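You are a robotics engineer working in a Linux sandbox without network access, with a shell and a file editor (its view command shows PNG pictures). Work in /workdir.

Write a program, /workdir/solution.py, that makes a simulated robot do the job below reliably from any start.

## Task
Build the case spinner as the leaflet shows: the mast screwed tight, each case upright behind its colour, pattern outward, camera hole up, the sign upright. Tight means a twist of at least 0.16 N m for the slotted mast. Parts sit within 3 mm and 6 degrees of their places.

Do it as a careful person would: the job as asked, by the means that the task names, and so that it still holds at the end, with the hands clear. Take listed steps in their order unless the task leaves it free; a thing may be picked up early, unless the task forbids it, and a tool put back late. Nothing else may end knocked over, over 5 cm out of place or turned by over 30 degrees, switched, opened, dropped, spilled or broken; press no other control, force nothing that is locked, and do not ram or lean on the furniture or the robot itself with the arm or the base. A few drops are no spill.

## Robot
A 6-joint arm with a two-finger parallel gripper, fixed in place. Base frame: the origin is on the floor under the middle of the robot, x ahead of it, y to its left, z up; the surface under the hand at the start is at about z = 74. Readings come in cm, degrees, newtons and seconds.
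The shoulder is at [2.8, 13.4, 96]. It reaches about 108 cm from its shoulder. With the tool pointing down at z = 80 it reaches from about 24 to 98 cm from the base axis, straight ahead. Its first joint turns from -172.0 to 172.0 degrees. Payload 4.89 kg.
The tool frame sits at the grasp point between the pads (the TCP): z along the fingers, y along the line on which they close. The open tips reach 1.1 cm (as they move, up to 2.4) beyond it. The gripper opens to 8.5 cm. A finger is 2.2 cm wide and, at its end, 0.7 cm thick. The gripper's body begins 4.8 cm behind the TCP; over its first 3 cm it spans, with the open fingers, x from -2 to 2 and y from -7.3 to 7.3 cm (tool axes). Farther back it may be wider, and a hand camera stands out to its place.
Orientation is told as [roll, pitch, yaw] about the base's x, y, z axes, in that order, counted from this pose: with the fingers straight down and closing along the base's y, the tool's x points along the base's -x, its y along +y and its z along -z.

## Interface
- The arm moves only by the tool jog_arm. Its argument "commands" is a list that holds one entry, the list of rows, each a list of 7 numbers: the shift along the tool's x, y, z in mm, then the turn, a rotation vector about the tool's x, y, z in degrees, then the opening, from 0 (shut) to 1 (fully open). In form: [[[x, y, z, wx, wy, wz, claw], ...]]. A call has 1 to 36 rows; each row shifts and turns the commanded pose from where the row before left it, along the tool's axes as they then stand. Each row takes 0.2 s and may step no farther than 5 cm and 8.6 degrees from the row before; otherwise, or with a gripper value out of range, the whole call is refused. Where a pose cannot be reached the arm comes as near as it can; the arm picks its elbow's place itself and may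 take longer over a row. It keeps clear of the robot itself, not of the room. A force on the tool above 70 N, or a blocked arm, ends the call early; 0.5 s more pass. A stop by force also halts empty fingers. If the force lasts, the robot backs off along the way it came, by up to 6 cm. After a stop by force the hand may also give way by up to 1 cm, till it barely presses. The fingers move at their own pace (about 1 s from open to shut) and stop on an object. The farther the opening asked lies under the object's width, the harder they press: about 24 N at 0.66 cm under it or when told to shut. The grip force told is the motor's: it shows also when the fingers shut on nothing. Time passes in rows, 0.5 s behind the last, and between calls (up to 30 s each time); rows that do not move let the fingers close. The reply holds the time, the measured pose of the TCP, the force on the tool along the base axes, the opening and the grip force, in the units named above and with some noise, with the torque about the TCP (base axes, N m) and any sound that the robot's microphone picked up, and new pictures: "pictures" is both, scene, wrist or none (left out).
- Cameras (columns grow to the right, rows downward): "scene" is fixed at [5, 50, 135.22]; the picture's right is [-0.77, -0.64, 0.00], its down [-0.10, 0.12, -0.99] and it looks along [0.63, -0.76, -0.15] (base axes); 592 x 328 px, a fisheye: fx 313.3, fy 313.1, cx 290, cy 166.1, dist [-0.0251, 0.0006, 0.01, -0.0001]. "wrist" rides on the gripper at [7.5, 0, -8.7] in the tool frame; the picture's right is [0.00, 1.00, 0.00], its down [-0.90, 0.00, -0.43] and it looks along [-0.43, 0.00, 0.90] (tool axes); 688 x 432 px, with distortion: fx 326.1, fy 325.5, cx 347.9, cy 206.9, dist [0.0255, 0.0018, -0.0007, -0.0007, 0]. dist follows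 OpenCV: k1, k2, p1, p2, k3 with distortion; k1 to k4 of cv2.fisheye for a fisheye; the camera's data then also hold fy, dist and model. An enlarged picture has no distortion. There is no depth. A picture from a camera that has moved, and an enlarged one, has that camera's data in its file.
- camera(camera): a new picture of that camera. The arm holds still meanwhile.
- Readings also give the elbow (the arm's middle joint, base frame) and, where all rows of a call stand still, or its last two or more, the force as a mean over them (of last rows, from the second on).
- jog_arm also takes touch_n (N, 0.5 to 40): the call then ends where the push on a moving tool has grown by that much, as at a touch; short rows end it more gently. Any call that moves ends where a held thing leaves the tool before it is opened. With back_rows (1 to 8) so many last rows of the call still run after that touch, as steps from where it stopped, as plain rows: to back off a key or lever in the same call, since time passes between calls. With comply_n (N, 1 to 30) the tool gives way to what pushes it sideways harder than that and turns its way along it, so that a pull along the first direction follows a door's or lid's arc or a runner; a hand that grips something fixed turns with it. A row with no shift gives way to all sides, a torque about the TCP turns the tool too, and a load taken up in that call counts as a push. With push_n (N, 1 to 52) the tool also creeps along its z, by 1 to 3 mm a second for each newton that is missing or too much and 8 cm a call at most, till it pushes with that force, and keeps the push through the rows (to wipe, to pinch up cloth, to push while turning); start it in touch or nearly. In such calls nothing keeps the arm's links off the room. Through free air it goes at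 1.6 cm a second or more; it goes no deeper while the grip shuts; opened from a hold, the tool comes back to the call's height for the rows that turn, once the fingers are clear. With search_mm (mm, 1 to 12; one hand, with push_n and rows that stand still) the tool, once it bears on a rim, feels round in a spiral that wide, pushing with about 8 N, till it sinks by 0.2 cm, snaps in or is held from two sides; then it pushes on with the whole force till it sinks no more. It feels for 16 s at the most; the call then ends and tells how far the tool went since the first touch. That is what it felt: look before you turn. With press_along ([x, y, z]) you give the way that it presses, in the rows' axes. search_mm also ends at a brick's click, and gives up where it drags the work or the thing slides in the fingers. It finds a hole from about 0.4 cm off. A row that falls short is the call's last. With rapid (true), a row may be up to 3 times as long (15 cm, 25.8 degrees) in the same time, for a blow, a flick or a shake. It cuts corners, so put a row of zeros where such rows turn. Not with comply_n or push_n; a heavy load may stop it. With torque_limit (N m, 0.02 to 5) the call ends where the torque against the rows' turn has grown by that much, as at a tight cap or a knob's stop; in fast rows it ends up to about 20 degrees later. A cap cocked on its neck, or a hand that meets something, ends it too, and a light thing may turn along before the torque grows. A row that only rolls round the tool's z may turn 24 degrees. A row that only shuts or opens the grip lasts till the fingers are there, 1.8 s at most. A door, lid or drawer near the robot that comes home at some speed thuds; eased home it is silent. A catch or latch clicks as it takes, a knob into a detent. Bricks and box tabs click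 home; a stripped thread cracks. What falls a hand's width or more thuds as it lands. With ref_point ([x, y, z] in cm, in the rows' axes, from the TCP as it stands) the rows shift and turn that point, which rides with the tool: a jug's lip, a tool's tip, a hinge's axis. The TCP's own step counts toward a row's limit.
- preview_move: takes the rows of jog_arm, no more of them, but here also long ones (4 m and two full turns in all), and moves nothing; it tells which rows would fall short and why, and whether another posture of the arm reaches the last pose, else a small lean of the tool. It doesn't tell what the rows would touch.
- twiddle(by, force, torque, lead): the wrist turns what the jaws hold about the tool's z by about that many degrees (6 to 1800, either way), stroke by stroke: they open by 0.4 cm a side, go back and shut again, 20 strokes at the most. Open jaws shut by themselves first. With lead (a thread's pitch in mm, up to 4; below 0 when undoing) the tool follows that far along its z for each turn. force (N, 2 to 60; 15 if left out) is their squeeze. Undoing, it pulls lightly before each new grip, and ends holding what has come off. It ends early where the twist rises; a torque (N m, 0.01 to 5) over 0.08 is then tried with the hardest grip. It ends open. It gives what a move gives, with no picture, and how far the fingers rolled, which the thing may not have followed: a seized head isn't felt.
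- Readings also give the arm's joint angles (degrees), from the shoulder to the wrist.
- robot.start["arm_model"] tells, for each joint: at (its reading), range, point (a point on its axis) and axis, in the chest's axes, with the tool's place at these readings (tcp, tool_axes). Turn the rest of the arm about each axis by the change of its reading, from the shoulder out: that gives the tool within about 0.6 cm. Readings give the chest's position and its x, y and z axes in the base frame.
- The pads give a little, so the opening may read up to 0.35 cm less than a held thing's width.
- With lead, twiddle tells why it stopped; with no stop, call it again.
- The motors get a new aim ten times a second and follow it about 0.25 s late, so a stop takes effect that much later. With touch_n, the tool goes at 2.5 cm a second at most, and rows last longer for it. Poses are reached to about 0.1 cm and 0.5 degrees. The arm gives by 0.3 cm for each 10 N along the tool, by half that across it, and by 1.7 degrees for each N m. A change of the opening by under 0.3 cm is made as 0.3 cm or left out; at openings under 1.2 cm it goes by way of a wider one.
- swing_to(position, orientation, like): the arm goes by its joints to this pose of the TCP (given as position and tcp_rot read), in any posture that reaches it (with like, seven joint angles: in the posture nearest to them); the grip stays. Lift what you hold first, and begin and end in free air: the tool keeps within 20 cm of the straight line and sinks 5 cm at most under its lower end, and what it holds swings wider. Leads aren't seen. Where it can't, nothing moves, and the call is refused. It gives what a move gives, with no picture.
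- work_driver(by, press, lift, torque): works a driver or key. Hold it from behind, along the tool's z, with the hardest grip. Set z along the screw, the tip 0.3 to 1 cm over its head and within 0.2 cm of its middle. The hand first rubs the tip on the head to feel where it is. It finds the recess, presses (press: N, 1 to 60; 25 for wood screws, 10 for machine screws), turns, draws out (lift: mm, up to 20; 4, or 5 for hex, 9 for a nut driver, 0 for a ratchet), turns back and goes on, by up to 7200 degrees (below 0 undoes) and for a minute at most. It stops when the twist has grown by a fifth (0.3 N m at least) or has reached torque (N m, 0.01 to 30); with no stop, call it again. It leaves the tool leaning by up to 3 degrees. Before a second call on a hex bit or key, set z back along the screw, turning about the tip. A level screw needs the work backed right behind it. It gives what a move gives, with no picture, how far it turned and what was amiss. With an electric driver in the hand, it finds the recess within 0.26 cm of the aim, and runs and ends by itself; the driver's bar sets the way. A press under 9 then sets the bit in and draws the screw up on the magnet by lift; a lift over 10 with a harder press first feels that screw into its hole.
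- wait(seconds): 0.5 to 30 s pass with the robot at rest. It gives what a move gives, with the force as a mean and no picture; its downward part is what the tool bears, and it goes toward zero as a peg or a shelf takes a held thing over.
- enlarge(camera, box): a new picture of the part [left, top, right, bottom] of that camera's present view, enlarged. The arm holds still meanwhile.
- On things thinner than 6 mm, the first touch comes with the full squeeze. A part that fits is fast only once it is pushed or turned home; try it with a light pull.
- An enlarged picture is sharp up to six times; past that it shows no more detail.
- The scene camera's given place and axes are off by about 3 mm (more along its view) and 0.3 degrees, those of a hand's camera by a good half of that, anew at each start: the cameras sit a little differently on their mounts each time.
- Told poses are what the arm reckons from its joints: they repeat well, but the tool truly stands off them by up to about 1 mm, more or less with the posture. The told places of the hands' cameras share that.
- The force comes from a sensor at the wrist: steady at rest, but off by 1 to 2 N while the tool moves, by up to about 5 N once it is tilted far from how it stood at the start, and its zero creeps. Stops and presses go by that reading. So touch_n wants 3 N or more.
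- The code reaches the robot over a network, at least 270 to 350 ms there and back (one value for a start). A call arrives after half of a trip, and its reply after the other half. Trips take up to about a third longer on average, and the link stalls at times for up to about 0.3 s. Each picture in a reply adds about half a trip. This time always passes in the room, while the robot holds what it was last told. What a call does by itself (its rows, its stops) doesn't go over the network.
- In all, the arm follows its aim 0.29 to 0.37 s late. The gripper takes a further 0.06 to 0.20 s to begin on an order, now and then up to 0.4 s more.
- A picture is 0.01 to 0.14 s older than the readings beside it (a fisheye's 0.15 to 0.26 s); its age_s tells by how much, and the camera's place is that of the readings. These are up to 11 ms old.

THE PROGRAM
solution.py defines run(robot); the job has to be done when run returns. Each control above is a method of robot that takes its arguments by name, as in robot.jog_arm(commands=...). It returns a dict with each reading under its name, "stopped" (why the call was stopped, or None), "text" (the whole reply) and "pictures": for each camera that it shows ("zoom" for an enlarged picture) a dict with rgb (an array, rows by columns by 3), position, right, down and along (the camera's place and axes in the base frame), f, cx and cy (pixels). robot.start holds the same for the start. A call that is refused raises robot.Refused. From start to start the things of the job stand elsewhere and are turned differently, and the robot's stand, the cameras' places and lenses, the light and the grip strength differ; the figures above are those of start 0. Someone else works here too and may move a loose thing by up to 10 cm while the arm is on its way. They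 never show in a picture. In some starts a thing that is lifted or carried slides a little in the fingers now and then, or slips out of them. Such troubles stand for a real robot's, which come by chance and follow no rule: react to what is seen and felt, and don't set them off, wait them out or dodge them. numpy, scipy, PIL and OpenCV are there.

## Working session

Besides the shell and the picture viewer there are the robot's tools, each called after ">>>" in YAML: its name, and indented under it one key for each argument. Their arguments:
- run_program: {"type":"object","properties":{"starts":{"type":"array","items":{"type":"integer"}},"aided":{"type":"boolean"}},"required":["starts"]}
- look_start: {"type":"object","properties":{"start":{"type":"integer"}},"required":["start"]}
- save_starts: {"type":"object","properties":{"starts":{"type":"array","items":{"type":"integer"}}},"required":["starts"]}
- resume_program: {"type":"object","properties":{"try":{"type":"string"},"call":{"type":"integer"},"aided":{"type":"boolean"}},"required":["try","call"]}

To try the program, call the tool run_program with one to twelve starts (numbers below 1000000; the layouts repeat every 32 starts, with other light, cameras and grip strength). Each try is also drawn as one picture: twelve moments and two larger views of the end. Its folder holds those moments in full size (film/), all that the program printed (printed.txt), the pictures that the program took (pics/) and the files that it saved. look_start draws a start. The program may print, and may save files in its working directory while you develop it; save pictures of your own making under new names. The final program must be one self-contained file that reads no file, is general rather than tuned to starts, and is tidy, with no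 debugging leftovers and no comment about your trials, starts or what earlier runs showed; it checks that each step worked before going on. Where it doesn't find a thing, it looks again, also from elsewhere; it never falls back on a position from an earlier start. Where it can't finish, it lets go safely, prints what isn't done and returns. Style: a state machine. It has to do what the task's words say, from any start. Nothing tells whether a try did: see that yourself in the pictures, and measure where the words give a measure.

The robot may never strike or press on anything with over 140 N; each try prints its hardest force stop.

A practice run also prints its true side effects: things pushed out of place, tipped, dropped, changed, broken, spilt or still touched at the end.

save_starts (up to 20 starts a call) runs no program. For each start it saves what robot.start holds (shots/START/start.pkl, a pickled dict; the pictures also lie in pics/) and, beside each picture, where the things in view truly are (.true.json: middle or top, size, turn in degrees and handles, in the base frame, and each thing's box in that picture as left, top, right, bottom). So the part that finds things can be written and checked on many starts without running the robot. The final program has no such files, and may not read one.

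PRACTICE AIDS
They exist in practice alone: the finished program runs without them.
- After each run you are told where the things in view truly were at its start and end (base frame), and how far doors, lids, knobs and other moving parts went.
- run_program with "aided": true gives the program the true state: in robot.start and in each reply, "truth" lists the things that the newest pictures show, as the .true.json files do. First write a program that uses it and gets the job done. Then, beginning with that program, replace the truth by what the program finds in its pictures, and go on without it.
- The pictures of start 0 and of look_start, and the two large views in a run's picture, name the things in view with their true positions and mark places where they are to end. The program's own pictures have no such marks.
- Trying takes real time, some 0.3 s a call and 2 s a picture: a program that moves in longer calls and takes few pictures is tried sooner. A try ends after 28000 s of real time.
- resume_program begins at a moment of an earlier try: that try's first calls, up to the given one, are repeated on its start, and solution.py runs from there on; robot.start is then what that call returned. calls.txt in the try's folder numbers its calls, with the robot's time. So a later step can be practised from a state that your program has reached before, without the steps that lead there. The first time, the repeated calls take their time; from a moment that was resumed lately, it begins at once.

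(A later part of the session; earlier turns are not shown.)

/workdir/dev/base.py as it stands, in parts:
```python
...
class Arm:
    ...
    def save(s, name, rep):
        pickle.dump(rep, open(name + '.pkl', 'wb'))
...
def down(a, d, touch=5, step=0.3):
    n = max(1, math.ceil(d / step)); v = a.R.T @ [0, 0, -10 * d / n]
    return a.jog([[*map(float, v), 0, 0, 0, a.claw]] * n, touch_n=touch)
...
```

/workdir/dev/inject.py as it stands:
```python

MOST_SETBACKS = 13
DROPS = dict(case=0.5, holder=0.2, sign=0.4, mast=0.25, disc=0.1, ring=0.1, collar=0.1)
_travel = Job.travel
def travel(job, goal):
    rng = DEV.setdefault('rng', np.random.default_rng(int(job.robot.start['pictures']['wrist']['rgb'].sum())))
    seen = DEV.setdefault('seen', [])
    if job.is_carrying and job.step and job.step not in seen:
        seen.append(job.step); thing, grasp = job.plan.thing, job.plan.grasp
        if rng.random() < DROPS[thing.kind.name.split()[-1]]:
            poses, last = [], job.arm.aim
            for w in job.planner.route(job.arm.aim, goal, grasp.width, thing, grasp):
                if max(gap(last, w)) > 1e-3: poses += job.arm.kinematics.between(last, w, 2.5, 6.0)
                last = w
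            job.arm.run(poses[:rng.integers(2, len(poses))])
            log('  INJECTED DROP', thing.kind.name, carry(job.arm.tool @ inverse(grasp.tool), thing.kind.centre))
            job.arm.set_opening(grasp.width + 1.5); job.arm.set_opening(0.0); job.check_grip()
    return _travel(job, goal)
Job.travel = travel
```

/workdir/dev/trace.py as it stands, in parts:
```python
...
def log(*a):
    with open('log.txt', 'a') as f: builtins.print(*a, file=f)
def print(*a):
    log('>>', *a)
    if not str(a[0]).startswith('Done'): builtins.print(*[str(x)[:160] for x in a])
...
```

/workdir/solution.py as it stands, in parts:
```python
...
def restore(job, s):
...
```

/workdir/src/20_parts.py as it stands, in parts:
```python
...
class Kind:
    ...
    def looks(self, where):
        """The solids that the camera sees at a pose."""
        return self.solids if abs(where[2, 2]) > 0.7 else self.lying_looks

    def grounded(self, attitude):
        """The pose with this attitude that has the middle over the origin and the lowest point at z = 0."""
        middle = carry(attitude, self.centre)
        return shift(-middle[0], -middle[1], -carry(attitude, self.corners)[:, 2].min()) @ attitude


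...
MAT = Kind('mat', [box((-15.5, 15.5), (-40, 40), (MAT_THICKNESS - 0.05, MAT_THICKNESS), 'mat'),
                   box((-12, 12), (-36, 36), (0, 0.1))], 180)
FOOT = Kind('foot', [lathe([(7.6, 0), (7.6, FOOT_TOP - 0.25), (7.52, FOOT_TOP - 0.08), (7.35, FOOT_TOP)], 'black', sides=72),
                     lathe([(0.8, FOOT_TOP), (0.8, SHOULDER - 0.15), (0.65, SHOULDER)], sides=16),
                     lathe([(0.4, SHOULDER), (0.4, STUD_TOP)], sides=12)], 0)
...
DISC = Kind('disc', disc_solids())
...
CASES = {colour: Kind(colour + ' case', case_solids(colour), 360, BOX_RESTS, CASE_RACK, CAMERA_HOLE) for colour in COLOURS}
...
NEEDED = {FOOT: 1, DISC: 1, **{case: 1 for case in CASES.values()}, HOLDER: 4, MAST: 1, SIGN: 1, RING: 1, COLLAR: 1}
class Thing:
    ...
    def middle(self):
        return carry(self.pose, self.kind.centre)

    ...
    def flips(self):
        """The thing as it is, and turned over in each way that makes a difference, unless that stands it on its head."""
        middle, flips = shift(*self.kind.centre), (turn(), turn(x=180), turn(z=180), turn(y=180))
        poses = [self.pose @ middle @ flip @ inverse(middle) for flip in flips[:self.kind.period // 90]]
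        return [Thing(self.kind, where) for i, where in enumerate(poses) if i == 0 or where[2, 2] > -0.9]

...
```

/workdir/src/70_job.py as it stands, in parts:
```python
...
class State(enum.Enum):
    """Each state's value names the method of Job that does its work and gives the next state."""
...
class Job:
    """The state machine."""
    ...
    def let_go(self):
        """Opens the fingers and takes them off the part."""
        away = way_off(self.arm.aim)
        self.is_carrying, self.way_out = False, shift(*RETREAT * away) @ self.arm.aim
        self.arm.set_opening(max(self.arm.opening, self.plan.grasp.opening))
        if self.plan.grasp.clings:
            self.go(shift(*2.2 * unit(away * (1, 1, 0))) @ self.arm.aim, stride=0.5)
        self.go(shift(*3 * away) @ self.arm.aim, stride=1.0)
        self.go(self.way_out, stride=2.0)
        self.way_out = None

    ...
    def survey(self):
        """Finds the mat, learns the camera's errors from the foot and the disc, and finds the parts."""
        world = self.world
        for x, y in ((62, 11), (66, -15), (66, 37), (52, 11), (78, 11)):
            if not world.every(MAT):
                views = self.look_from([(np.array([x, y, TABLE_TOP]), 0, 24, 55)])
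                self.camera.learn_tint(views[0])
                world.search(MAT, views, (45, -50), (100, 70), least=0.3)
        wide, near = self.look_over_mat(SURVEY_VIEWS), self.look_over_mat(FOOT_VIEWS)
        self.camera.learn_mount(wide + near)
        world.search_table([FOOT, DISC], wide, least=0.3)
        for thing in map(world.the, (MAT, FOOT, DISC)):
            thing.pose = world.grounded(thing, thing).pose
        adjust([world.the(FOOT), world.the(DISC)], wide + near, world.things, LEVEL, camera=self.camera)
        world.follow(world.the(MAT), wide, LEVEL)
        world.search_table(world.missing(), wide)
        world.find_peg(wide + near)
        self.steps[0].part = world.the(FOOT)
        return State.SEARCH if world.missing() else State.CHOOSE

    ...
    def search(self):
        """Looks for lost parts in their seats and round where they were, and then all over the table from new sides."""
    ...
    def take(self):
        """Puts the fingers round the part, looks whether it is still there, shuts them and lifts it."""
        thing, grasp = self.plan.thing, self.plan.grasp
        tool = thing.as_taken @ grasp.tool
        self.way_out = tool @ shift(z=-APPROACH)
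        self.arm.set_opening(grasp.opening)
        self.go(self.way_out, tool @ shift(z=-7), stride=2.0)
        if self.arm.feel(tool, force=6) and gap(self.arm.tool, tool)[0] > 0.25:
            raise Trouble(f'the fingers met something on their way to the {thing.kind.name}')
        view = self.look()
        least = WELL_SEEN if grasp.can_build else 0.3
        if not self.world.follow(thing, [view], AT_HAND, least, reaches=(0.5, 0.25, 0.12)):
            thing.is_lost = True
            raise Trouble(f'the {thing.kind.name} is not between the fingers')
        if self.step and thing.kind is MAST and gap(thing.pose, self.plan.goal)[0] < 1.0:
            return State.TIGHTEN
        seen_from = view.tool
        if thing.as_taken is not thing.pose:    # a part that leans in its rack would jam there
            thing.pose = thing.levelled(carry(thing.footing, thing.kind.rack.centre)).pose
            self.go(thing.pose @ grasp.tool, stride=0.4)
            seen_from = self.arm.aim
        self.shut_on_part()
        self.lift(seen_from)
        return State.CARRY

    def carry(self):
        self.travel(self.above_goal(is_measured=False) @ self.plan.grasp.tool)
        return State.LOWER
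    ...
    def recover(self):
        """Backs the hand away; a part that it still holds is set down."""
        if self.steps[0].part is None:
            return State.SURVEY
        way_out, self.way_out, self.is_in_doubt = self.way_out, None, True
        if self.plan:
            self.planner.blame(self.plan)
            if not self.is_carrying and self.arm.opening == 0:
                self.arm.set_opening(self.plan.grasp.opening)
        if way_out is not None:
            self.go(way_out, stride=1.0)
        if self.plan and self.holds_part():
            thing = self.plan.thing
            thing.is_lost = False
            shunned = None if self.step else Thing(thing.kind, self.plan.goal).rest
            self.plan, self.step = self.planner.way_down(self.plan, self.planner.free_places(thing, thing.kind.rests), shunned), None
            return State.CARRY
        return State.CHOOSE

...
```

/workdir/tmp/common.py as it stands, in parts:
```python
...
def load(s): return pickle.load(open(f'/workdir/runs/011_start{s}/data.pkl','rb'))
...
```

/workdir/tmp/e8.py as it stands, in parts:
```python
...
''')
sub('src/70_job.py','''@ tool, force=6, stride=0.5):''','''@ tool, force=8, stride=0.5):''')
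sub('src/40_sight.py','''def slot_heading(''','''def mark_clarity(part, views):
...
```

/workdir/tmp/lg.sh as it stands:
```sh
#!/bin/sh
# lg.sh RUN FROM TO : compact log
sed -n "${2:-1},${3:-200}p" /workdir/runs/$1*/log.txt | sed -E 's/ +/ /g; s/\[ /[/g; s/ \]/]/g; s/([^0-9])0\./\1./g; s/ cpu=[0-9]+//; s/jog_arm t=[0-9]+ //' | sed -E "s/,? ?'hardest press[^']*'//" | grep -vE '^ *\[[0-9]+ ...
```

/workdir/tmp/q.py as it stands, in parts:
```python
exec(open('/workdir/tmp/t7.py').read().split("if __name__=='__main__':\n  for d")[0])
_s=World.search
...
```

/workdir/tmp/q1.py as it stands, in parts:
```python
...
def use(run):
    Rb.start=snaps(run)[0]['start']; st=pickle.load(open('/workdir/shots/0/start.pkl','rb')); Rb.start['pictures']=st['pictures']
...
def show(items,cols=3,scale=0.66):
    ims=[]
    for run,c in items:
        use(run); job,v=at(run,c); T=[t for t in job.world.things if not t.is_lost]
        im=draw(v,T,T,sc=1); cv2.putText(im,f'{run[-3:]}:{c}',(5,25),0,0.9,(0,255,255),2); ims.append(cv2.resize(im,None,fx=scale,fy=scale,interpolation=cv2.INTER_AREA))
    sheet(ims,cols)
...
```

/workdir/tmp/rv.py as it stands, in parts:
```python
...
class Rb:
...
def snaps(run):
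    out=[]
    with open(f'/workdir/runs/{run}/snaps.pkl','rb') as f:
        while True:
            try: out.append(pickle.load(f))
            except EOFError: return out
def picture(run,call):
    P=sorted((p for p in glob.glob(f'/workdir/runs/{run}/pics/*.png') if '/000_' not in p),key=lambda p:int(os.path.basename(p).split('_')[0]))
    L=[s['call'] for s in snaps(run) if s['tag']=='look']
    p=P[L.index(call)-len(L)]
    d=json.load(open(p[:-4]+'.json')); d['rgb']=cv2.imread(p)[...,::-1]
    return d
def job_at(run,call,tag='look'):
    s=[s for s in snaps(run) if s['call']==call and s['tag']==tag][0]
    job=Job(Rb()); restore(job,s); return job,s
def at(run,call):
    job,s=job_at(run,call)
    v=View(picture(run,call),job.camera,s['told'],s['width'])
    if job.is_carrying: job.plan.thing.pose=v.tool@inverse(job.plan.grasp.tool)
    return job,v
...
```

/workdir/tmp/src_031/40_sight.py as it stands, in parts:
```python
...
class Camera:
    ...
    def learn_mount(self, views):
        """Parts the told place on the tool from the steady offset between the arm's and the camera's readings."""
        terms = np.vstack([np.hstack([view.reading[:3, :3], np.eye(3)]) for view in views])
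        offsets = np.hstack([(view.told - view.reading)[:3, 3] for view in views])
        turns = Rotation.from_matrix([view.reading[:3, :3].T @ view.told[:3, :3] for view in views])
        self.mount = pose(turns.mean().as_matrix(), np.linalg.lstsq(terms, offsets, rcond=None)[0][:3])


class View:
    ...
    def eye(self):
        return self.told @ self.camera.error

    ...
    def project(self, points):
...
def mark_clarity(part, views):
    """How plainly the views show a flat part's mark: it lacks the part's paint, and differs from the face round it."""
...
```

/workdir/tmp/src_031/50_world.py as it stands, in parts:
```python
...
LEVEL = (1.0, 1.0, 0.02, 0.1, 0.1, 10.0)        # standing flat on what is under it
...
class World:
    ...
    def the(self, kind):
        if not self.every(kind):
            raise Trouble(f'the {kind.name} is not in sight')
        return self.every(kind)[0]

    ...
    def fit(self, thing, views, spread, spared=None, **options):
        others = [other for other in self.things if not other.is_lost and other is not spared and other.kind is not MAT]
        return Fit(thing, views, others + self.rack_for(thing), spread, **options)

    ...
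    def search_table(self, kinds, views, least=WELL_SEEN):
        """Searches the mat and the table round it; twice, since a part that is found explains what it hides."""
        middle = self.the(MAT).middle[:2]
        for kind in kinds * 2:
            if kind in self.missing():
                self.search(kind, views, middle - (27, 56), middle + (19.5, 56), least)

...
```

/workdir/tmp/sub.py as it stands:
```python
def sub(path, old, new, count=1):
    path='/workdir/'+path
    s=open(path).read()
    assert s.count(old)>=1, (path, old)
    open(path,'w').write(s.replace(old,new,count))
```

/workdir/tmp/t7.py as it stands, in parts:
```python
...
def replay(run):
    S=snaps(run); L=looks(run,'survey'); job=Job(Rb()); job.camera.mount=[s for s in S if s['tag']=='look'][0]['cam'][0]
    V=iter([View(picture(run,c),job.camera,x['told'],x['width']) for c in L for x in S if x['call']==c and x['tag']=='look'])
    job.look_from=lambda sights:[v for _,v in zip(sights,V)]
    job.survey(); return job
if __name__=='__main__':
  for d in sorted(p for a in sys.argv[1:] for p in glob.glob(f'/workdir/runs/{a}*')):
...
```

```bash
cd /workdir && sed -n '/^def survey/,/^$/p' /dev/null; sed -n '/^class Camera/,/^class Fit/p' src/40_sight.py | cut -c1-170; cat > tmp/w1.py <<'E'
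exec(open('/workdir/tmp/q1.py').read())
run='035_start407'; use(run)
S=[s for s in snaps(run) if s['tag']=='choose']; job=Job(Rb()); restore(job,S[0])
for t in job.world.things: print(t.kind.name,t.middle.round(1),t.rest if t.kind in NEEDED else '')
L=looks(run,'survey'); print(L)
show([(run,c) for c in (L[0],L[4],L[8],L[9],27,30)],3,0.6)
E
OMP_NUM_THREADS=1 python tmp/w1.py
```

```text
class Camera:
    """The hand camera: its told place on the tool, how far it truly sits off that, and the mat's colour in it."""

    def __init__(self, picture, tool):
        self.mount = inverse(tool) @ told_place(picture)
        self.error = np.eye(4)
        self.tint = None

    def learn_tint(self, view):
        """Takes the commonest dull colour on the table in front of the robot for the mat's."""
        spots = np.mgrid[45:95, -30:50, TABLE_TOP:TABLE_TOP + 1].reshape(3, -1).T
        pixels = view.project(spots)
        red, blue, _ = log_colours(sample(view.rgb, pixels[None, view.shows(pixels)])[0])
        counts, reds, blues = np.histogram2d(red, blue, 30, [(-0.3, 0.1), (-0.3, 0.2)])
        i, j = np.unravel_index(cv2.blur(counts, (3, 3)).argmax(), counts.shape)
        alike = np.hypot(red - reds[i:i + 2].mean(), blue - blues[j:j + 2].mean()) < 0.04
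        self.tint = np.median(red[alike]), np.median(blue[alike])

    def learn_mount(self, views):
        """Parts the told place on the tool from the steady offset between the arm's and the camera's readings."""
        terms = np.vstack([np.hstack([view.reading[:3, :3], np.eye(3)]) for view in views])
        offsets = np.hstack([(view.told - view.reading)[:3, 3] for view in views])
        turns = Rotation.from_matrix([view.reading[:3, :3].T @ view.told[:3, :3] for view in views])
        self.mount = pose(turns.mean().as_matrix(), np.linalg.lstsq(terms, offsets, rcond=None)[0][:3])


class View:
    """One picture of the hand camera."""

    def __init__(self, picture, camera, reading, width):
        self.camera, self.reading, self.told = camera, reading, told_place(picture)
        self.rgb = cv2.GaussianBlur(picture['rgb'].astype(np.float32), (0, 0), 0.6)
        self.focal = np.array([picture['f'], picture.get('fy', picture['f'])])
        self.centre = np.array([picture['cx'], picture['cy']])
        self.bulge = picture.get('dist', np.zeros(4))[:4]
        self.maps = {}
        clear = np.zeros(self.rgb.shape[:2], np.uint8)
        clear[2:int(0.955 * len(clear)), 2:-2] = 1
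        fingers = hand_balls(round(min(FULL_OPENING, width), 1))
        fingers = fingers[(fingers[:, 2] > -9) & (fingers[:, 0] < 3)]
        centres = carry(self.tool, fingers[:, :3])
        depths = carry(inverse(self.eye), centres)[:, 2]
        for pixel, depth, radius in zip(self.project(centres), depths, fingers[:, 3]):
            if depth > 2:
                cv2.circle(clear, tuple(map(int, pixel)), int(self.focal[0] * (radius + 0.27) / depth), 0, -1)
        self.clear = clear

    @property
    def eye(self):
        return self.told @ self.camera.error

    @property
    def tool(self):
        return self.told @ inverse(self.camera.mount)

    def project(self, points):
        local = carry(inverse(self.eye), points)
        flat = np.clip(local[..., :2] / np.maximum(local[..., 2:], 1e-3), -4, 4)
        x, y = flat[..., 0], flat[..., 1]
        k1, k2, p1, p2 = self.bulge
        square = x * x + y * y
        gain = 1 + square * (k1 + k2 * square) + 2 * (p1 * y + p2 * x)
        return np.stack([x * gain + p2 * square, y * gain + p1 * square], -1) * self.focal + self.centre

    def shows(self, pixels):
        """Which pixels lie in the picture and are not covered by the fingers."""
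        height, width = self.clear.shape
        return self.clear[np.clip(pixels[..., 1], 0, height - 1).astype(int),
                          np.clip(pixels[..., 0], 0, width - 1).astype(int)] > 0

    def paint(self, name):
        """How much each pixel looks like a paint, from 0 to 1."""
        if not self.maps:
            red, blue, light = log_colours(cv2.GaussianBlur(self.rgb, (0, 0), 0.6))
            red, blue = red - self.camera.tint[0], blue - self.camera.tint[1]
            chroma = np.hypot(red, blue)
            on_mat = light[(chroma < 0.03) & (self.clear > 0)]
            light = light - (np.percentile(on_mat, 60) if len(on_mat) > 2000 else np.percentile(light, 55))
            self.maps = {'hue': np.degrees(np.arctan2(blue, red)), 'chroma': chroma, 'light': light,
                         'grey': 0.77 * red + 0.64 * blue, 'warm': 0.64 * red - 0.77 * blue}
        if name not in self.maps:
            self.maps[name] = self.likeness(name, *(self.maps[key] for key in ('hue', 'chroma', 'light', 'grey', 'warm')))
        return self.maps[name]

    @staticmethod
    def likeness(name, hue, chroma, light, grey, warm):
        if name in HUES:
            low, high, least = HUES[name]
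            return ramp(hue, low - 4, low + 4) * ramp(-hue, -high - 4, -high + 4) * ramp(chroma, least, least + 0.15)
        dull = ramp(-chroma, -0.32, -0.22)
        if name == 'mat':
            return ramp(-chroma, -0.08, -0.04) * ramp(light, -1.2, -0.8)
        if name == 'white':
            return dull * ramp(light, -0.05, 0.25) * np.maximum(ramp(chroma, 0.03, 0.07), ramp(light, 0.25, 0.35))
        if name == 'paper':
            return dull * ramp(chroma, 0.05, 0.09) * ramp(light, -1.1, -0.8)
        if name == 'gleam':
            return dull * ramp(grey, 0.02, 0.08)
        if name == 'metal':
            return dull * np.maximum(ramp(np.abs(light), 0.12, 0.35), ramp(chroma, 0.03, 0.07))
        neutral = ramp(grey, 0.04, 0.09) * ramp(-np.abs(warm), -0.14, -0.07) * ramp(-light, -0.2, 0.05)
        return dull * np.maximum(neutral, ramp(-light, 0.9, 1.3))


def first_hits(things, eye, rays):
    """For each ray: how far it goes, and the paint that it meets."""
    depths, paints = np.full(len(rays), np.inf), np.full(len(rays), None)

    def passing(centre, radius, directions):
        return centre @ centre - np.maximum(directions @ centre, 0) ** 2 < radius ** 2

    for thing in things:
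        if not passing(thing.middle - eye, thing.kind.radius, rays).any():
            continue
        local_eye, local_rays = carry(inverse(thing.pose), eye), rays @ thing.pose[:3, :3]
        for solid in thing.kind.looks(thing.pose):
            near = np.flatnonzero(passing(solid.centre - local_eye, solid.radius, local_rays))
            if len(near):
                entries = solid.entry(local_eye, local_rays[near])
                is_first = entries < depths[near]
                depths[near[is_first]], paints[near[is_first]] = entries[is_first], solid.paint
    return depths, paints


def outline(thing, view, others):
    """Points on the visible outlines of a thing's painted solids, with outward normals in the picture and paints."""
    eye = view.eye
    points, tangents, paints = [], [], []
    for solid in thing.kind.looks(thing.pose):
        corners = carry(thing.pose, solid.points)
        if solid.paint is None or ((corners - eye[:3, 3]) @ eye[:3, 2]).min() < 2:
            continue
        local = carry(inverse(eye), corners)
        flat = local[:, :2] / local[:, 2:] * view.focal
        loop = cv2.convexHull(flat.astype(np.float32), returnPoints=False)[:, 0]
        after = np.roll(loop, -1)
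        lengths = np.linalg.norm(flat[after] - flat[loop], axis=1)
        ends = np.cumsum(lengths)
        marks = np.arange(1.0, ends[-1], max(3.0, ends[-1] / 110))
        side = np.searchsorted(ends, marks)
        steps = (corners[after] - corners[loop])[side]
        points.append(corners[after][side] - steps * ((ends[side] - marks) / lengths[side])[:, None])
        tangents.append(unit(steps))
        paints += [solid.paint] * len(marks)
    if not paints:
        return np.zeros((0, 3)), np.zeros((0, 2)), np.array([], object)
    points, tangents, paints = np.vstack(points), np.vstack(tangents), np.array(paints, object)
    pixels = view.project(points)
    along = unit(view.project(points + 0.02 * tangents) - pixels)
    normals = np.stack([along[:, 1], -along[:, 0]], -1)
    keep = view.shows(pixels + 3 * normals) & view.shows(pixels - 3 * normals)
    points, tangents, normals, paints = points[keep], tangents[keep], normals[keep], paints[keep]
    reach = np.linalg.norm(points - eye[:3, 3], axis=1)
    rays = (points - eye[:3, 3]) / reach[:, None]
    outward = unit(np.cross(tangents, rays)) / view.focal[0]
    depths, met = first_hits([thing, *others], eye[:3, 3], unit(np.vstack([rays + k * outward for k in (-1.0, 0.3, 2.5)])))
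    (inner, _, outer), (inner_paint, near_paint, outer_paint) = np.split(depths, 3), np.split(met, 3)
    keep = ((inner_paint == paints) & (inner > reach - 2 * thing.kind.radius)
            & (near_paint != paints) & (outer_paint != paints) & (outer > reach - 0.5))
    return points[keep], normals[keep], paints[keep]


def find_edges(view, pixels, normals, paints, radius):
    """Along each normal: the offset of the likeliest border of the paint, and how clear it is from 0 to 1."""
    offsets = np.arange(-radius - 3, radius + 4)
    lines = pixels[:, None] + offsets[None, :, None] * normals[:, None]
    aside = normals[:, None, ::-1] * (1, -1)
    colours = sum(sample(view.rgb, lines + step * aside) for step in (-1, 0, 1)) / 3
    likeness = np.zeros(lines.shape[:2])
    for paint in set(paints):
        likeness[paints == paint] = sample(view.paint(paint), lines[paints == paint])
    colours[paints == 'gleam'] = 100 + 60 * likeness[paints == 'gleam', :, None]
    slope = np.linalg.norm(colours[:, 4:-2] - colours[:, 2:-4], axis=-1)
    contrast = slope / (colours[:, 3:-3].mean(-1) + 25)
    inside = np.maximum(likeness[:, 1:-5], likeness[:, 2:-4])
    outside = np.minimum(likeness[:, 5:-1], likeness[:, 6:])
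    border = np.where((paints == 'metal')[:, None], 0.25 + 0.5 * inside, (0.2 + 0.8 * inside) * (1 - 0.9 * outside))
    clarity = ramp(contrast, 0.03, 0.16) * border
    clarity[:, 1:-1] *= (slope[:, 1:-1] >= slope[:, :-2]) & (slope[:, 1:-1] >= slope[:, 2:])
    clarity[:, [0, -1]] = 0
    clarity *= view.shows(lines[:, 3:-3])
    appeal = clarity * np.sqrt(np.minimum(contrast, 0.6)) * np.exp(-0.7 * (offsets[3:-3] / radius) ** 2)
    rows, best = np.arange(len(pixels)), np.clip(appeal.argmax(1), 1, 2 * radius - 1)
    before, peak, after = (slope[rows, best + step] for step in (-1, 0, 1))
    return best - radius + np.clip(0.5 * (after - before) / (2 * peak - before - after + 1e-6), -0.5, 0.5), clarity[rows, best]


class Match:
    """The outline of a thing in one view, paired with the edges found near it."""

    def __init__(self, thing, view, others, reach):
        self.thing, self.view = thing, view
        points, self.normals, paints = outline(thing, view, others)
        self.points = carry(inverse(thing.pose), points)
        self.scale = view.focal[0] / max(5.0, math.dist(thing.middle, view.eye[:3, 3]))
        self.play = 0.17 * self.scale * (paints == 'gleam')     # a gleam's width varies
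        self.radius = int(np.clip(reach * self.scale, 3, 30) + self.play.max(initial=0))
        self.edges, self.clarity = view.project(points), np.zeros(len(points))
        if len(points):
            offsets, self.clarity = find_edges(view, self.edges, self.normals, paints, self.radius)
            self.edges = self.edges + offsets[:, None] * self.normals

    def misses(self):
        return ((self.edges - self.view.project(carry(self.thing.pose, self.points))) * self.normals).sum(1)

    def hits(self):
        return ramp(self.clarity, 0.12, 0.35) * ramp(self.play - np.abs(self.misses()), -1.4 - 0.05 * self.scale, -0.7)

    def equations(self, slack):
        """Weighted misses, and how they change as the thing and as the camera is shifted and turned."""
        eye, points, misses = self.view.eye, carry(self.thing.pose, self.points), self.misses()
        local = carry(inverse(eye), points)
        pull = np.c_[self.normals, -(self.normals * local[:, :2]).sum(1) / local[:, 2]] * self.view.focal[0] / local[:, 2:]
        in_room = pull @ eye[:3, :3].T
        by_thing = np.c_[in_room, np.radians(np.cross(points - self.thing.middle, in_room))]
        by_camera = -np.c_[pull, np.radians(np.cross(local, pull))]
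        leeway = max(0.8, slack * self.radius) + 2 * self.play
        weights = np.sqrt(self.clarity * min(1.0, 40 / len(points))) / (1 + (misses / leeway) ** 2) / (1 + self.play)
        return misses * weights, by_thing * weights[:, None], by_camera * weights[:, None]


def stiffness_of(thing, spread, frame):
    """How firmly a thing's middle is tied to its pose, if that may be off by a spread of shifts and turns in a frame."""
    frame = shift(*thing.middle) if frame is None else frame
    into_frame = np.kron(np.eye(2), frame[:3, :3].T)
    into_frame[:3, 3:] = frame[:3, :3].T @ np.radians(np.cross(np.eye(3), frame[:3, 3] - thing.middle)).T
    stiffness = into_frame.T @ np.diag(1 / np.square(spread)) @ into_frame
    if thing.kind.period == 0:
        stiffness[3:, 3:] += 1e4 * np.outer(thing.pose[:3, 2], thing.pose[:3, 2])
    return stiffness


def adjust(things, views, others, spread, frame=None, reaches=(1.2, 0.6, 0.3, 0.15), camera=None):
    """Moves things, and a camera if one is given, until their outlines lie on the edges in the views."""
    stiffness = [stiffness_of(thing, spread, frame) for thing in things]
    if camera:
        stiffness.append(np.diag(1 / np.square([0.2, 0.2, 0.4, 0.25, 0.25, 0.25])))
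    prior = block_diag(*stiffness)
    moved, matches = np.zeros(len(prior)), []
    for reach in reaches:
        matches = [Match(thing, view, [other for other in others if other is not thing], reach)
                   for thing in things for view in views]
        matches = [match for match in matches if len(match.points) >= 4]
        for slack in (1.0, 0.5, 0.25):
            normal, right = prior.copy(), -prior @ moved
            for match in matches:
                misses, by_thing, by_camera = match.equations(slack)
                terms, first = np.zeros((len(misses), len(prior))), 6 * things.index(match.thing)
                terms[:, first:first + 6] = by_thing
                if camera:
                    terms[:, -6:] = by_camera
                normal += terms.T @ terms
                right += terms.T @ misses
            step = np.linalg.solve(normal, right)
            moved += step
            for thing, six in zip(things, step.reshape(-1, 6)):
                thing.pose = shift(*thing.middle) @ screw(six) @ shift(*-thing.middle) @ thing.pose
            if camera:
                camera.error = camera.error @ screw(step[-6:])
    return matches


class Fit:
mat [69.2  1.1 75.9] 
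foot [69.3  1.6 77.6] upright
disc [64.7 29.7 75.3] upright
blue case [80.7 33.8 81.5] upright
rack [80.7 33.8 75.2] 
pink case [ 80.9 -18.5  84.1] upright
orange case [80.4 21.5 83.5] upright
green case [ 80.8 -30.6  83.8] upright
holder [ 57.8 -17.5  77. ] upright
holder [ 54.1 -17.   77. ] upright
holder [ 82.5 -37.1  77. ] upright
holder [ 64.5 -27.9  77. ] upright
mast [ 73.  -12.6  81.9] upright
sign [ 73.1 -26.6  77. ] upright
rack [ 73.1 -26.6  74.7] 
ring [54.8  9.8 74.5] upright
collar [73.6 -0.4 76.7] upright
peg [ 73.  -12.6  74.5] 
[2, 4, 6, 8, 10, 12, 14, 16, 18, 20, 22, 24]Traceback (most recent call last):
  File "/workdir/tmp/w1.py", line 6, in <module>
    show([(run,c) for c in (L[0],L[4],L[8],L[9],27,30)],3,0.6)
    ~~~~^^^^^^^^^^^^^^^^^^^^^^^^^^^^^^^^^^^^^^^^^^^^^^^^^^^^^^
  File "<string>", line 14, in show
  File "<string>", line 23, in at
  File "<string>", line 20, in job_at
IndexError: list index out of range
```

View /workdir/tmp/a.png

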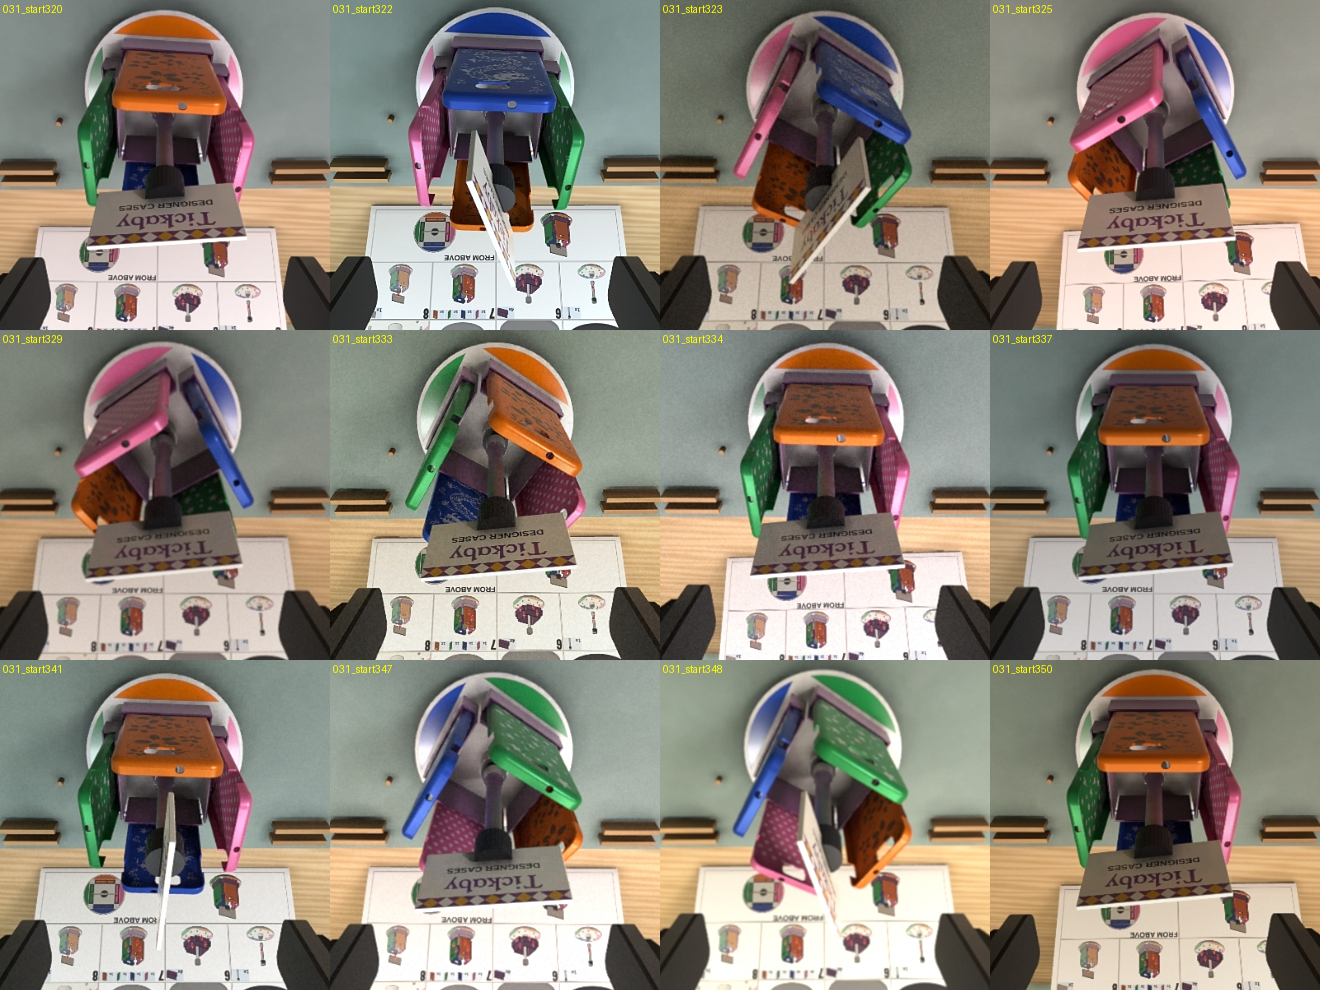

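```bash
cd /workdir && python - <<'E'
import sys; sys.path.insert(0,'/workdir/tmp')
from sub import sub
J='src/70_job.py'
sub(J,'''        world = self.world
        for x, y in ((62, 11), (66, -15), (66, 37), (52, 11), (78, 11)):
''','''        world = self.world
        world.things, self.camera.error = [], np.eye(4)
        for x, y in ((62, 11), (66, -15), (66, 37), (52, 11), (78, 11)):
''')
sub(J,'''        self.camera.learn_mount(wide + near)
        world.search_table([FOOT, DISC], wide, least=0.3)
        for thing in map(world.the, (MAT, FOOT, DISC)):
            thing.pose = world.grounded(thing, thing).pose
''','''        self.camera.learn_mount(wide + near)
        for kind in (MAT, FOOT, DISC):
            world.search_table([kind], wide, least=0.3)
            thing = world.the(kind)
            thing.pose = world.fit(world.grounded(thing, thing), wide, LEVEL, thing).pose
''')
sub(J,'''        if self.steps[0].part is None:
            return State.SURVEY
        way_out,''','''        way_out,''')
sub(J,'''            return State.CARRY
        return State.CHOOSE

    def give_up''','''            return State.CARRY
        return State.CHOOSE if self.steps[1].part else State.SURVEY

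    def give_up''')
sub(J,'''"""Backs the hand away; a part that it still holds is set down."""''','''"""Backs the hand away; a part that it still holds is set down. While nothing is built, all is looked at anew."""''')
E
./devbuild.sh dev/inject.py; OMP_NUM_THREADS=1 python - <<'E'
exec(open('/workdir/tmp/t7.py').read().split("if __name__=='__main__'")[0])
job=replay('035_start407'); print(job.camera.error[:3,3].round(2))
print('; '.join(f'{t.kind.name} {t.middle.round(1)}' for t in job.world.things))
E
for r in 399 400; do n=$(grep -n "INJECTED DROP green" runs/035_start$r/log.txt | cut -d: -f1); echo == $r; sh tmp/lg.sh 035_start$r $n 2000 170 | grep -i "green\|INJ" | head -24; done
```

```text
[-0.01  0.08  0.01]
mat [69.5  1.6 74.4]; foot [69.4  1.5 78.3]; disc [64.9 29.5 76.1]; blue case [80.7 33.5 82.2]; rack [80.9 33.5 76. ]; pink case [ 80.7 -18.5  82.2]; rack [ 80.9 -18.5  76. ]; orange case [80.7 21.5 82.2]; rack [80.9 21.5 76. ]; green case [ 80.7 -30.5  82.2]; rack [ 81.  -30.5  76. ]; holder [ 54.2 -17.   77.8]; holder [ 64.5 -27.7  77.8]; holder [ 82.3 -37.1  77.8]; holder [ 57.9 -17.5  77.8]; mast [ 72.9 -12.5  82.7]; sign [ 72.9 -26.5  77.8]; rack [ 72.9 -26.5  75.5]; ring [55.   9.7 75.2]; collar [65.9 14.  75.2]; peg [ 72.9 -12.5  75.3]
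== 399
 INJECTED DROP green case [80.82 -23.41 91.31]
>> Trouble in state CARRY: the green case slipped out of the fingers
 INJECTED DROP blue case [72.92 15.65 96.93]
 plan the green case in its holder cost=3.4 from [76.59 -29.24 78.44] on its left end att=[-11.66 -53.83 -158.16] to att=[.19 -39.92 .28] tcp=[3.77 . 14.42] w=1.14 open=3
 fit[378] green case SEATED s=.82 n=187 d=[-.04 -.07 -.03] r=[-.3 .2 -.] err [.13 -.17 -.05] dyaw -176.5 tilt 91.5/117
 fit[382] green case AT_HAND s=.74 n=211 d=[-.03 -.07 .1] r=[-.1 .1 .] err [.01 -.21 -.06] dyaw -176.1 tilt 91.6/117
 fit[405] green case SEATED SITS s=.50 n=227 d=[-.13 -.28 .18] r=[-3.6 .6 .5] err [-.04 .14 .02] dyaw 179.3 tilt .8/91
 fit[411] green case SEATED SITS s=.71 n=608 d=[-.05 -.13 .04] r=[-3.5 -. .9] err [-.06 -.01 -.11] dyaw 179.9 tilt .5/91
>> Done: the green case in its holder
== 400
 INJECTED DROP green case [72.39 .86 99.62]
>> Trouble in state CARRY: the green case slipped out of the fingers
 plan DETOUR green case cost=5.2 from [62.42 14.59 75.03] on its front att=[-40.83 14.37 60.18] to att=[-.08 -45. -.1] tcp=[4.15 2.35 8.92] w=.2 open=2.2
 fit[496] green case SEATED s=.80 n=182 d=[.01 .01 -.02] r=[.2 -.1 -.6] err [.04 -.08 -.11] dyaw -.3 tilt 87.1/172
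 fit[500] green case AT_HAND s=.63 n=96 d=[.06 .02 -.03] r=[.1 -.4 -.] err [.02 -.09 -.09] dyaw -.6 tilt 87.0/172
 plan the green case in its holder cost=2.3 from [91.19 -8.51 82.24] upright att=[. -. 89.9] to att=[-.04 .06 .28] tcp=[-3.25 . 14.61] w=1.14 open=3.1
 fit[519] green case SEATED s=.88 n=136 d=[.02 -.01 -.13] r=[.1 .2 .1] err [.08 .09 -.21] dyaw -.1 tilt 2.3/92
 fit[523] green case AT_HAND s=.81 n=185 d=[.02 -.03 -.] r=[.1 . .4] err [.11 .07 -.08] dyaw .2 tilt 2.3/92
 fit[541] green case SEATED SITS s=.85 n=219 d=[.03 .24 -.08] r=[-.8 -.6 .2] err [.18 .18 -.22] dyaw -.1 tilt 2.3/91
>> Done: the green case in its holder
 INJECTED DROP sign [80.38 5.34 102.3]
 fit[569] green case SEATED GONE? s=.39 n=326 d=[-.24 .31 -.16] r=[.1 1. 1.7] err [.09 -.18 -.29] dyaw 1.2 tilt 3.3/89
 fit[595] green case SEATED GONE? s=.36 n=299 d=[-.19 .15 -.04] r=[-.7 .8 2.3] err [.11 -.2 -.18] dyaw 1.8 tilt 2.4/89
 fit[635] green case SEATED GONE? s=.40 n=313 d=[-.22 .22 -.14] r=[-.4 .7 1.8] err [.09 -.18 -.28] dyaw 1.2 tilt 2.6/89
```

```bash
cd /workdir && for r in 403 415; do echo == $r; n=$(grep -n "INJECTED DROP \(orange\|blue\)" runs/035_start$r/log.txt | head -1 | cut -d: -f1); sh tmp/lg.sh 035_start$r $((n-3)) $((n+8)) 170; done; sh tmp/lg.sh 035_start415 1 2000 170 | grep -i "blue case" | head -20
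```

```text
== 403
 fit[286] orange case AT_HAND s=.85 n=192 d=[.03 -.04 -.] r=[.1 -. -.] err [.01 -.02 -.08] dyaw .0 tilt 3.3/93
 width 1.17
 INJECTED DROP orange case [69.78 14.27 108.01]
 [291] ['heard: thud, thud, thud']
>> Trouble in state CARRY: the orange case slipped out of the fingers
RECOVER call=292 t=810
SEARCH call=293 t=812
 missing ['orange case'] cam [.06 -.02 .61] [.18 .01 -.]
REVIEW call=314 t=874
== 415
 fit[333] blue case AT_HAND s=.93 n=156 d=[-.09 -.01 -.01] r=[.1 -. -.3] err [-.13 .2 -.08] dyaw .0 tilt 3.0/93
 width 1.12
 INJECTED DROP blue case [58.49 27.56 100.7]
 [338] ['heard: thud, thud']
>> Trouble in state CARRY: the blue case slipped out of the fingers
RECOVER call=339 t=946
SEARCH call=340 t=948
 missing ['blue case'] cam [.08 .15 .04] [.12 .17 .08]
REVIEW call=361 t=1006
 plan the blue case in its holder cost=1.2 from [80.61 48.67 82.23] upright att=[9.99 -1.58 89.73] to att=[4.06 9.19 155.94] tcp=[3.39 . 14.6] w=1.14 open=3.1
 fit[329] blue case SEATED s=.93 n=132 d=[.01 -.03 -.09] r=[-.1 -.6 .1] err [-.12 .17 -.16] dyaw .3 tilt 3.0/93
 fit[333] blue case AT_HAND s=.93 n=156 d=[-.09 -.01 -.01] r=[.1 -. -.3] err [-.13 .2 -.08] dyaw .0 tilt 3.0/93
 INJECTED DROP blue case [58.49 27.56 100.7]
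>> Trouble in state CARRY: the blue case slipped out of the fingers
 missing ['blue case'] cam [.08 .15 .04] [.12 .17 .08]
 plan the blue case in its holder cost=3.9 from [86.33 63.88 79.9] on its front att=[15.45 -49.14 -54.4] to att=[-4.12 -9.06 -24.23] tcp=[-3.39 . 14.6] w=1.14 open=3.1
>> Trouble in state REACH: the blue case is not where it was
 missing ['blue case'] cam [.08 .15 .04] [.12 .17 .08]
>> Trouble in state SEARCH: the blue case cannot be found
>> Trouble in state SEARCH: the blue case cannot be found
>> Trouble in state SEARCH: the blue case cannot be found
>> Trouble in state SEARCH: the blue case cannot be found
 plan DETOUR blue case cost=4.3 from [88.48 66.16 80.68] upright att=[38.87 -47.4 42.36] to att=[-.03 -35. -.05] tcp=[4.15 2.14 9.2] w=.2 open=2.2
>> Trouble in state REACH: the blue case is not where it was
>> Trouble in state SEARCH: the blue case cannot be found
>> Trouble in state SEARCH: the blue case cannot be found
>> Trouble in state SEARCH: the blue case cannot be found
>> Trouble in state SEARCH: the blue case cannot be found
>> Not done: the blue case in its holder, the sign in the slot
```

```bash
cd /workdir && cat > tmp/w2.py <<'E'
import glob,re,numpy as np,collections
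num=r'\[\s*(-?[\d.]+),?\s+(-?[\d.]+),?\s+(-?[\d.]+)\s*\]'
nat=[];inj=[]
for d in sorted(glob.glob('/workdir/runs/0[1-3]*/log.txt')):
    run=d.split('/')[-2]; L=open(d).read().split('\n')
    if int(run[:3]) in (29,30,32): continue
    pr=open(d.replace('log.txt','printed.txt')).read()
    m=[re.search(r'plan the (ring|disc).*',l) for l in L]
    import pickle
    foot=None
    try:
        with open(d.replace('log.txt','snaps.pkl'),'rb') as f:
            while foot is None:
                s=pickle.load(f)
                if s['tag']=='choose': foot=[t[1] for t in s['things'] if t[0]=='foot'][0][:3,3]
    except Exception: continue
    nd=[l for l in L if 'Not done' in l]; last=None
    for i,l in enumerate(L):
        if 'INJECTED' in l:
            n=l.split('DROP ')[1].split(' [')[0]; p=np.array(re.search(num,l).groups(),float)-foot
            inj.append((n.split()[-1],run[4:].replace('start',''),p.round().astype(int).tolist(),'FAIL' if nd and (n in nd[0].split(',')[0] or (n.endswith('case') and n in nd[0] and 'case' in nd[0].split(',')[0])) else '')); last=i
        elif 'slipped out' in l and (last is None or i-last>4):
            st=l.split('state ')[1].split(':')[0]; n=l.split(': the ')[1].split(' slipped')[0]
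            prev=[x for x in L[max(0,i-3):i] if 'p=[' in x]; pl=[x for x in L[:i] if ' plan ' in x]
            p=(np.array(re.search(num,prev[-1].split('p=')[1]).groups(),float)-foot).round().astype(int).tolist() if prev else None
            row=re.search(r'row (\d+)',prev[-1]) if prev else None
            if pl and 'DETOUR' not in pl[-1]: nat.append((n.split()[-1],run.replace('_start',':'),st[0],p,row and int(row.group(1)),'FAIL' if nd else ''))
for k in ('case','sign','holder','mast'):
    print('INJ',k,'; '.join(f'{r} {p} {o}'.replace(', ',',') for n,r,p,o in sorted(inj,key=lambda x:x[2][2]) if n==k))
for k in sorted({n[0] for n in nat}):
    print('NAT',k,'; '.join(f'{r} {s} {p} r{w} {o}'.replace(', ',',') for n,r,s,p,w,o in nat if n==k))
E
python tmp/w2.py
```

```text
INJ case 394 [12,18,14] ; 196 [11,-32,15] ; 212 [12,-20,15] FAIL; 204 [13,24,16] ; 399 [12,18,16] ; 415 [12,20,16] ; 192 [8,2,17] ; 194 [11,5,17] FAIL; 195 [-3,-7,17] ; 202 [12,4,17] ; 386 [8,1,17] ; 399 [6,-30,17] ; 403 [0,12,17] ; 201 [6,3,18] ; 214 [8,28,18] ; 199 [11,-5,20] ; 208 [2,9,20] ; 386 [-9,2,20] ; 392 [7,16,21] ; 195 [12,13,22] ; 201 [-2,-7,22] ; 399 [-2,9,22] ; 400 [-7,-11,25] ; 415 [-11,11,26] FAIL; 195 [11,32,27] ; 204 [5,-17,28] ; 195 [3,6,31] ; 199 [0,7,33] FAIL; 403 [-5,3,33] FAIL; 396 [11,19,34] 
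INJ sign 195 [3,-28,25] FAIL; 400 [1,-6,27] FAIL; 208 [1,-11,29] FAIL; 392 [1,-9,29] FAIL; 396 [0,0,29] FAIL; 192 [3,-23,30] FAIL
INJ holder 196 [-11,-12,10] ; 204 [0,6,11] ; 389 [5,3,11] FAIL; 394 [-11,-27,11] ; 192 [-14,-15,14] ; 210 [-6,0,14] FAIL; 389 [-5,-3,14] FAIL; 394 [-6,-22,14] ; 409 [6,0,16] FAIL; 208 [0,-17,17] ; 201 [5,-2,18] FAIL; 400 [-3,-21,19] ; 194 [-4,-14,20] FAIL; 389 [-13,-37,21] FAIL; 192 [-5,-28,23] ; 208 [-2,-12,23] ; 392 [-7,-18,28] ; 192 [-2,-33,29] ; 204 [-19,-25,29] ; 208 [0,6,29] ; 214 [-5,-21,29] ; 415 [-1,-11,29] FAIL
INJ mast 194 [-7,31,17] ; 386 [-1,6,18] ; 400 [0,0,19] ; 404 [0,0,19] FAIL
NAT case 015:112 T [11,28,20] r9 FAIL; 017:130 C [-8,7,31] r14 FAIL; 017:155 C [-4,17,33] r31 FAIL; 027:174 C [-1,-10,35] r24 FAIL
NAT holder 013:7 C [-4,-16,17] r36 FAIL; 014:72 C [-4,-20,12] r12 FAIL; 014:72 T [-4,-24,8] r8 FAIL; 014:72 C [-11,-16,17] r12 FAIL; 017:155 C [-6,28,18] r10 FAIL; 027:184 C [-13,-22,30] r19 ; 027:187 C [-8,17,18] r19 ; 027:189 T [-7,34,11] r7 ; 027:189 C [-7,34,27] r8 ; 028:194 C [-6,-11,12] r17 FAIL; 028:196 T [-5,-37,8] r9 ; 028:199 T [-10,-20,11] r9 FAIL; 028:204 C [-2,25,15] r6 
NAT ring 014:68 T [-15,-4,7] r8 FAIL; 027:181 T [-13,8,7] r8 ; 028:196 C [-6,-2,14] r13 
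```

```bash
cd /workdir && sed -n 68,96p src/20_parts.py; sed -n '/^def cover/,/^def mark_clarity/p' src/40_sight.py; cat > tmp/w1.py <<'E'
exec(open('/workdir/tmp/q1.py').read())
run='035_start399'; use(run)
S=snaps(run); c0=[s['call'] for s in S if s['tag']=='look']
l=[x for x in open(f'/workdir/runs/{run}/log.txt')]; i=[k for k,x in enumerate(l) if 'DROP green' in x][0]
c=int([x for x in l[i:] if x.startswith('SEARCH')][0].split('call=')[1].split()[0]); A=[x for x in c0 if x>c][:3]; B=[x for x in c0 if 370<x<=378][-2:]; C=[x for x in c0 if 400<x<=411]
print(A,B,C)
ims=[]
for c in A[:1]+B+C[:3]:
    job,v=at(run,c); g=job.world.the(CASES['green']) if c>A[-1] else job_at(run,B[0])[0].world.the(CASES['green'])
    p=v.project(g.middle).astype(int); im=np.pad(picture(run,c)['rgb'],((200,200),(200,200),(0,0)))[p[1]+90:p[1]+310,p[0]+90:p[0]+310]; ims.append(im)
    print(c,[round(mark_clarity(f,[v]),2) for f in g.flips()])
from PIL import Image; Image.fromarray(np.hstack(ims)).save('/workdir/tmp/a.png')
E
OMP_NUM_THREADS=1 python tmp/w1.py
```

```text
    """The tall wall is on the +y side."""
    wall = [(x, y, z) for x in (-4.65, 4.65)
            for y, z in ((0.945, 0), (0.945, HOLDER_HEIGHT), (0.8, HOLDER_HEIGHT), (0.645, HOLDER_HEIGHT - 0.3), (0.645, 0))]
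    return [box((-4.65, 4.65), (-0.945, 0.945), (0, HOLDER_FRONT), 'purple'), Solid(wall, 'purple')]


def case_solids(colour):
    """The pattern faces -y and the hollow side +y; the side walls are cut away below the top corners."""
    arc = np.radians([0, 22.5, 45, 67.5, 90])

    def slab(layers, top_end, bottom_end):
        points = []
        for side, (y, inset) in itertools.product((-1, 1), layers):
            x = side * (CASE_HALF - 1.1 + (1.1 - inset) * np.cos(arc))
            rise = (1.1 - inset) * np.sin(arc)
            top = zip(x, CASE_HEIGHT - 1.1 + rise) if top_end is None else [(x[0], top_end[side > 0])]
            bottom = zip(x, 1.1 - rise) if bottom_end is None else [(x[0], bottom_end[side > 0])]
            points += [(a, y, z) for a, z in (*top, *bottom)]
        return Solid(points, colour)

    back = [(-0.58, 0.45), (-0.5, 0.2), (-0.35, 0.06), (-0.15, 0.0)]
    full = back + [(0.4, 0.0), (0.58, 0.08)]
    return [slab(back, None, None), slab(full, None, (12.4, 11.9)), slab(full, (10.4, 8.9), None)]


def mast_solids():
    """The slot runs along x."""
    neck = MAST_HEIGHT - MAST_HEAD
    return [lathe([(1.6, neck), (1.6, MAST_HEIGHT)], 'black'), lathe([(0.8, 2.4), (0.8, neck)], 'metal', sides=24),
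def cover(thing, points, views):
    """How much of a thing's paint the views show at some of its points."""
    pixels = [(view, view.project(carry(thing.pose, points))) for view in views]
    paints = [sample(view.paint(thing.kind.solids[0].paint), at[None])[0][view.shows(at)] for view, at in pixels]
    return np.hstack([1.0, *paints]).mean()


def mark_clarity(part, views):
[336, 338, 340] [376, 378] [403, 405, 407, 409, 411]
336 [np.float64(-0.11), np.float64(-1.0), np.float64(-1.0), np.float64(-1.0)]
376 [np.float64(-0.25), np.float64(-1.0), np.float64(-1.0), np.float64(-1.0)]
378 [np.float64(-0.99), np.float64(-1.0), np.float64(-1.0), np.float64(-1.0)]
403 [np.float64(-0.82), np.float64(-0.23)]
405 [np.float64(-0.89), np.float64(-0.98)]
407 [np.float64(-0.59), np.float64(-1.0)]
```

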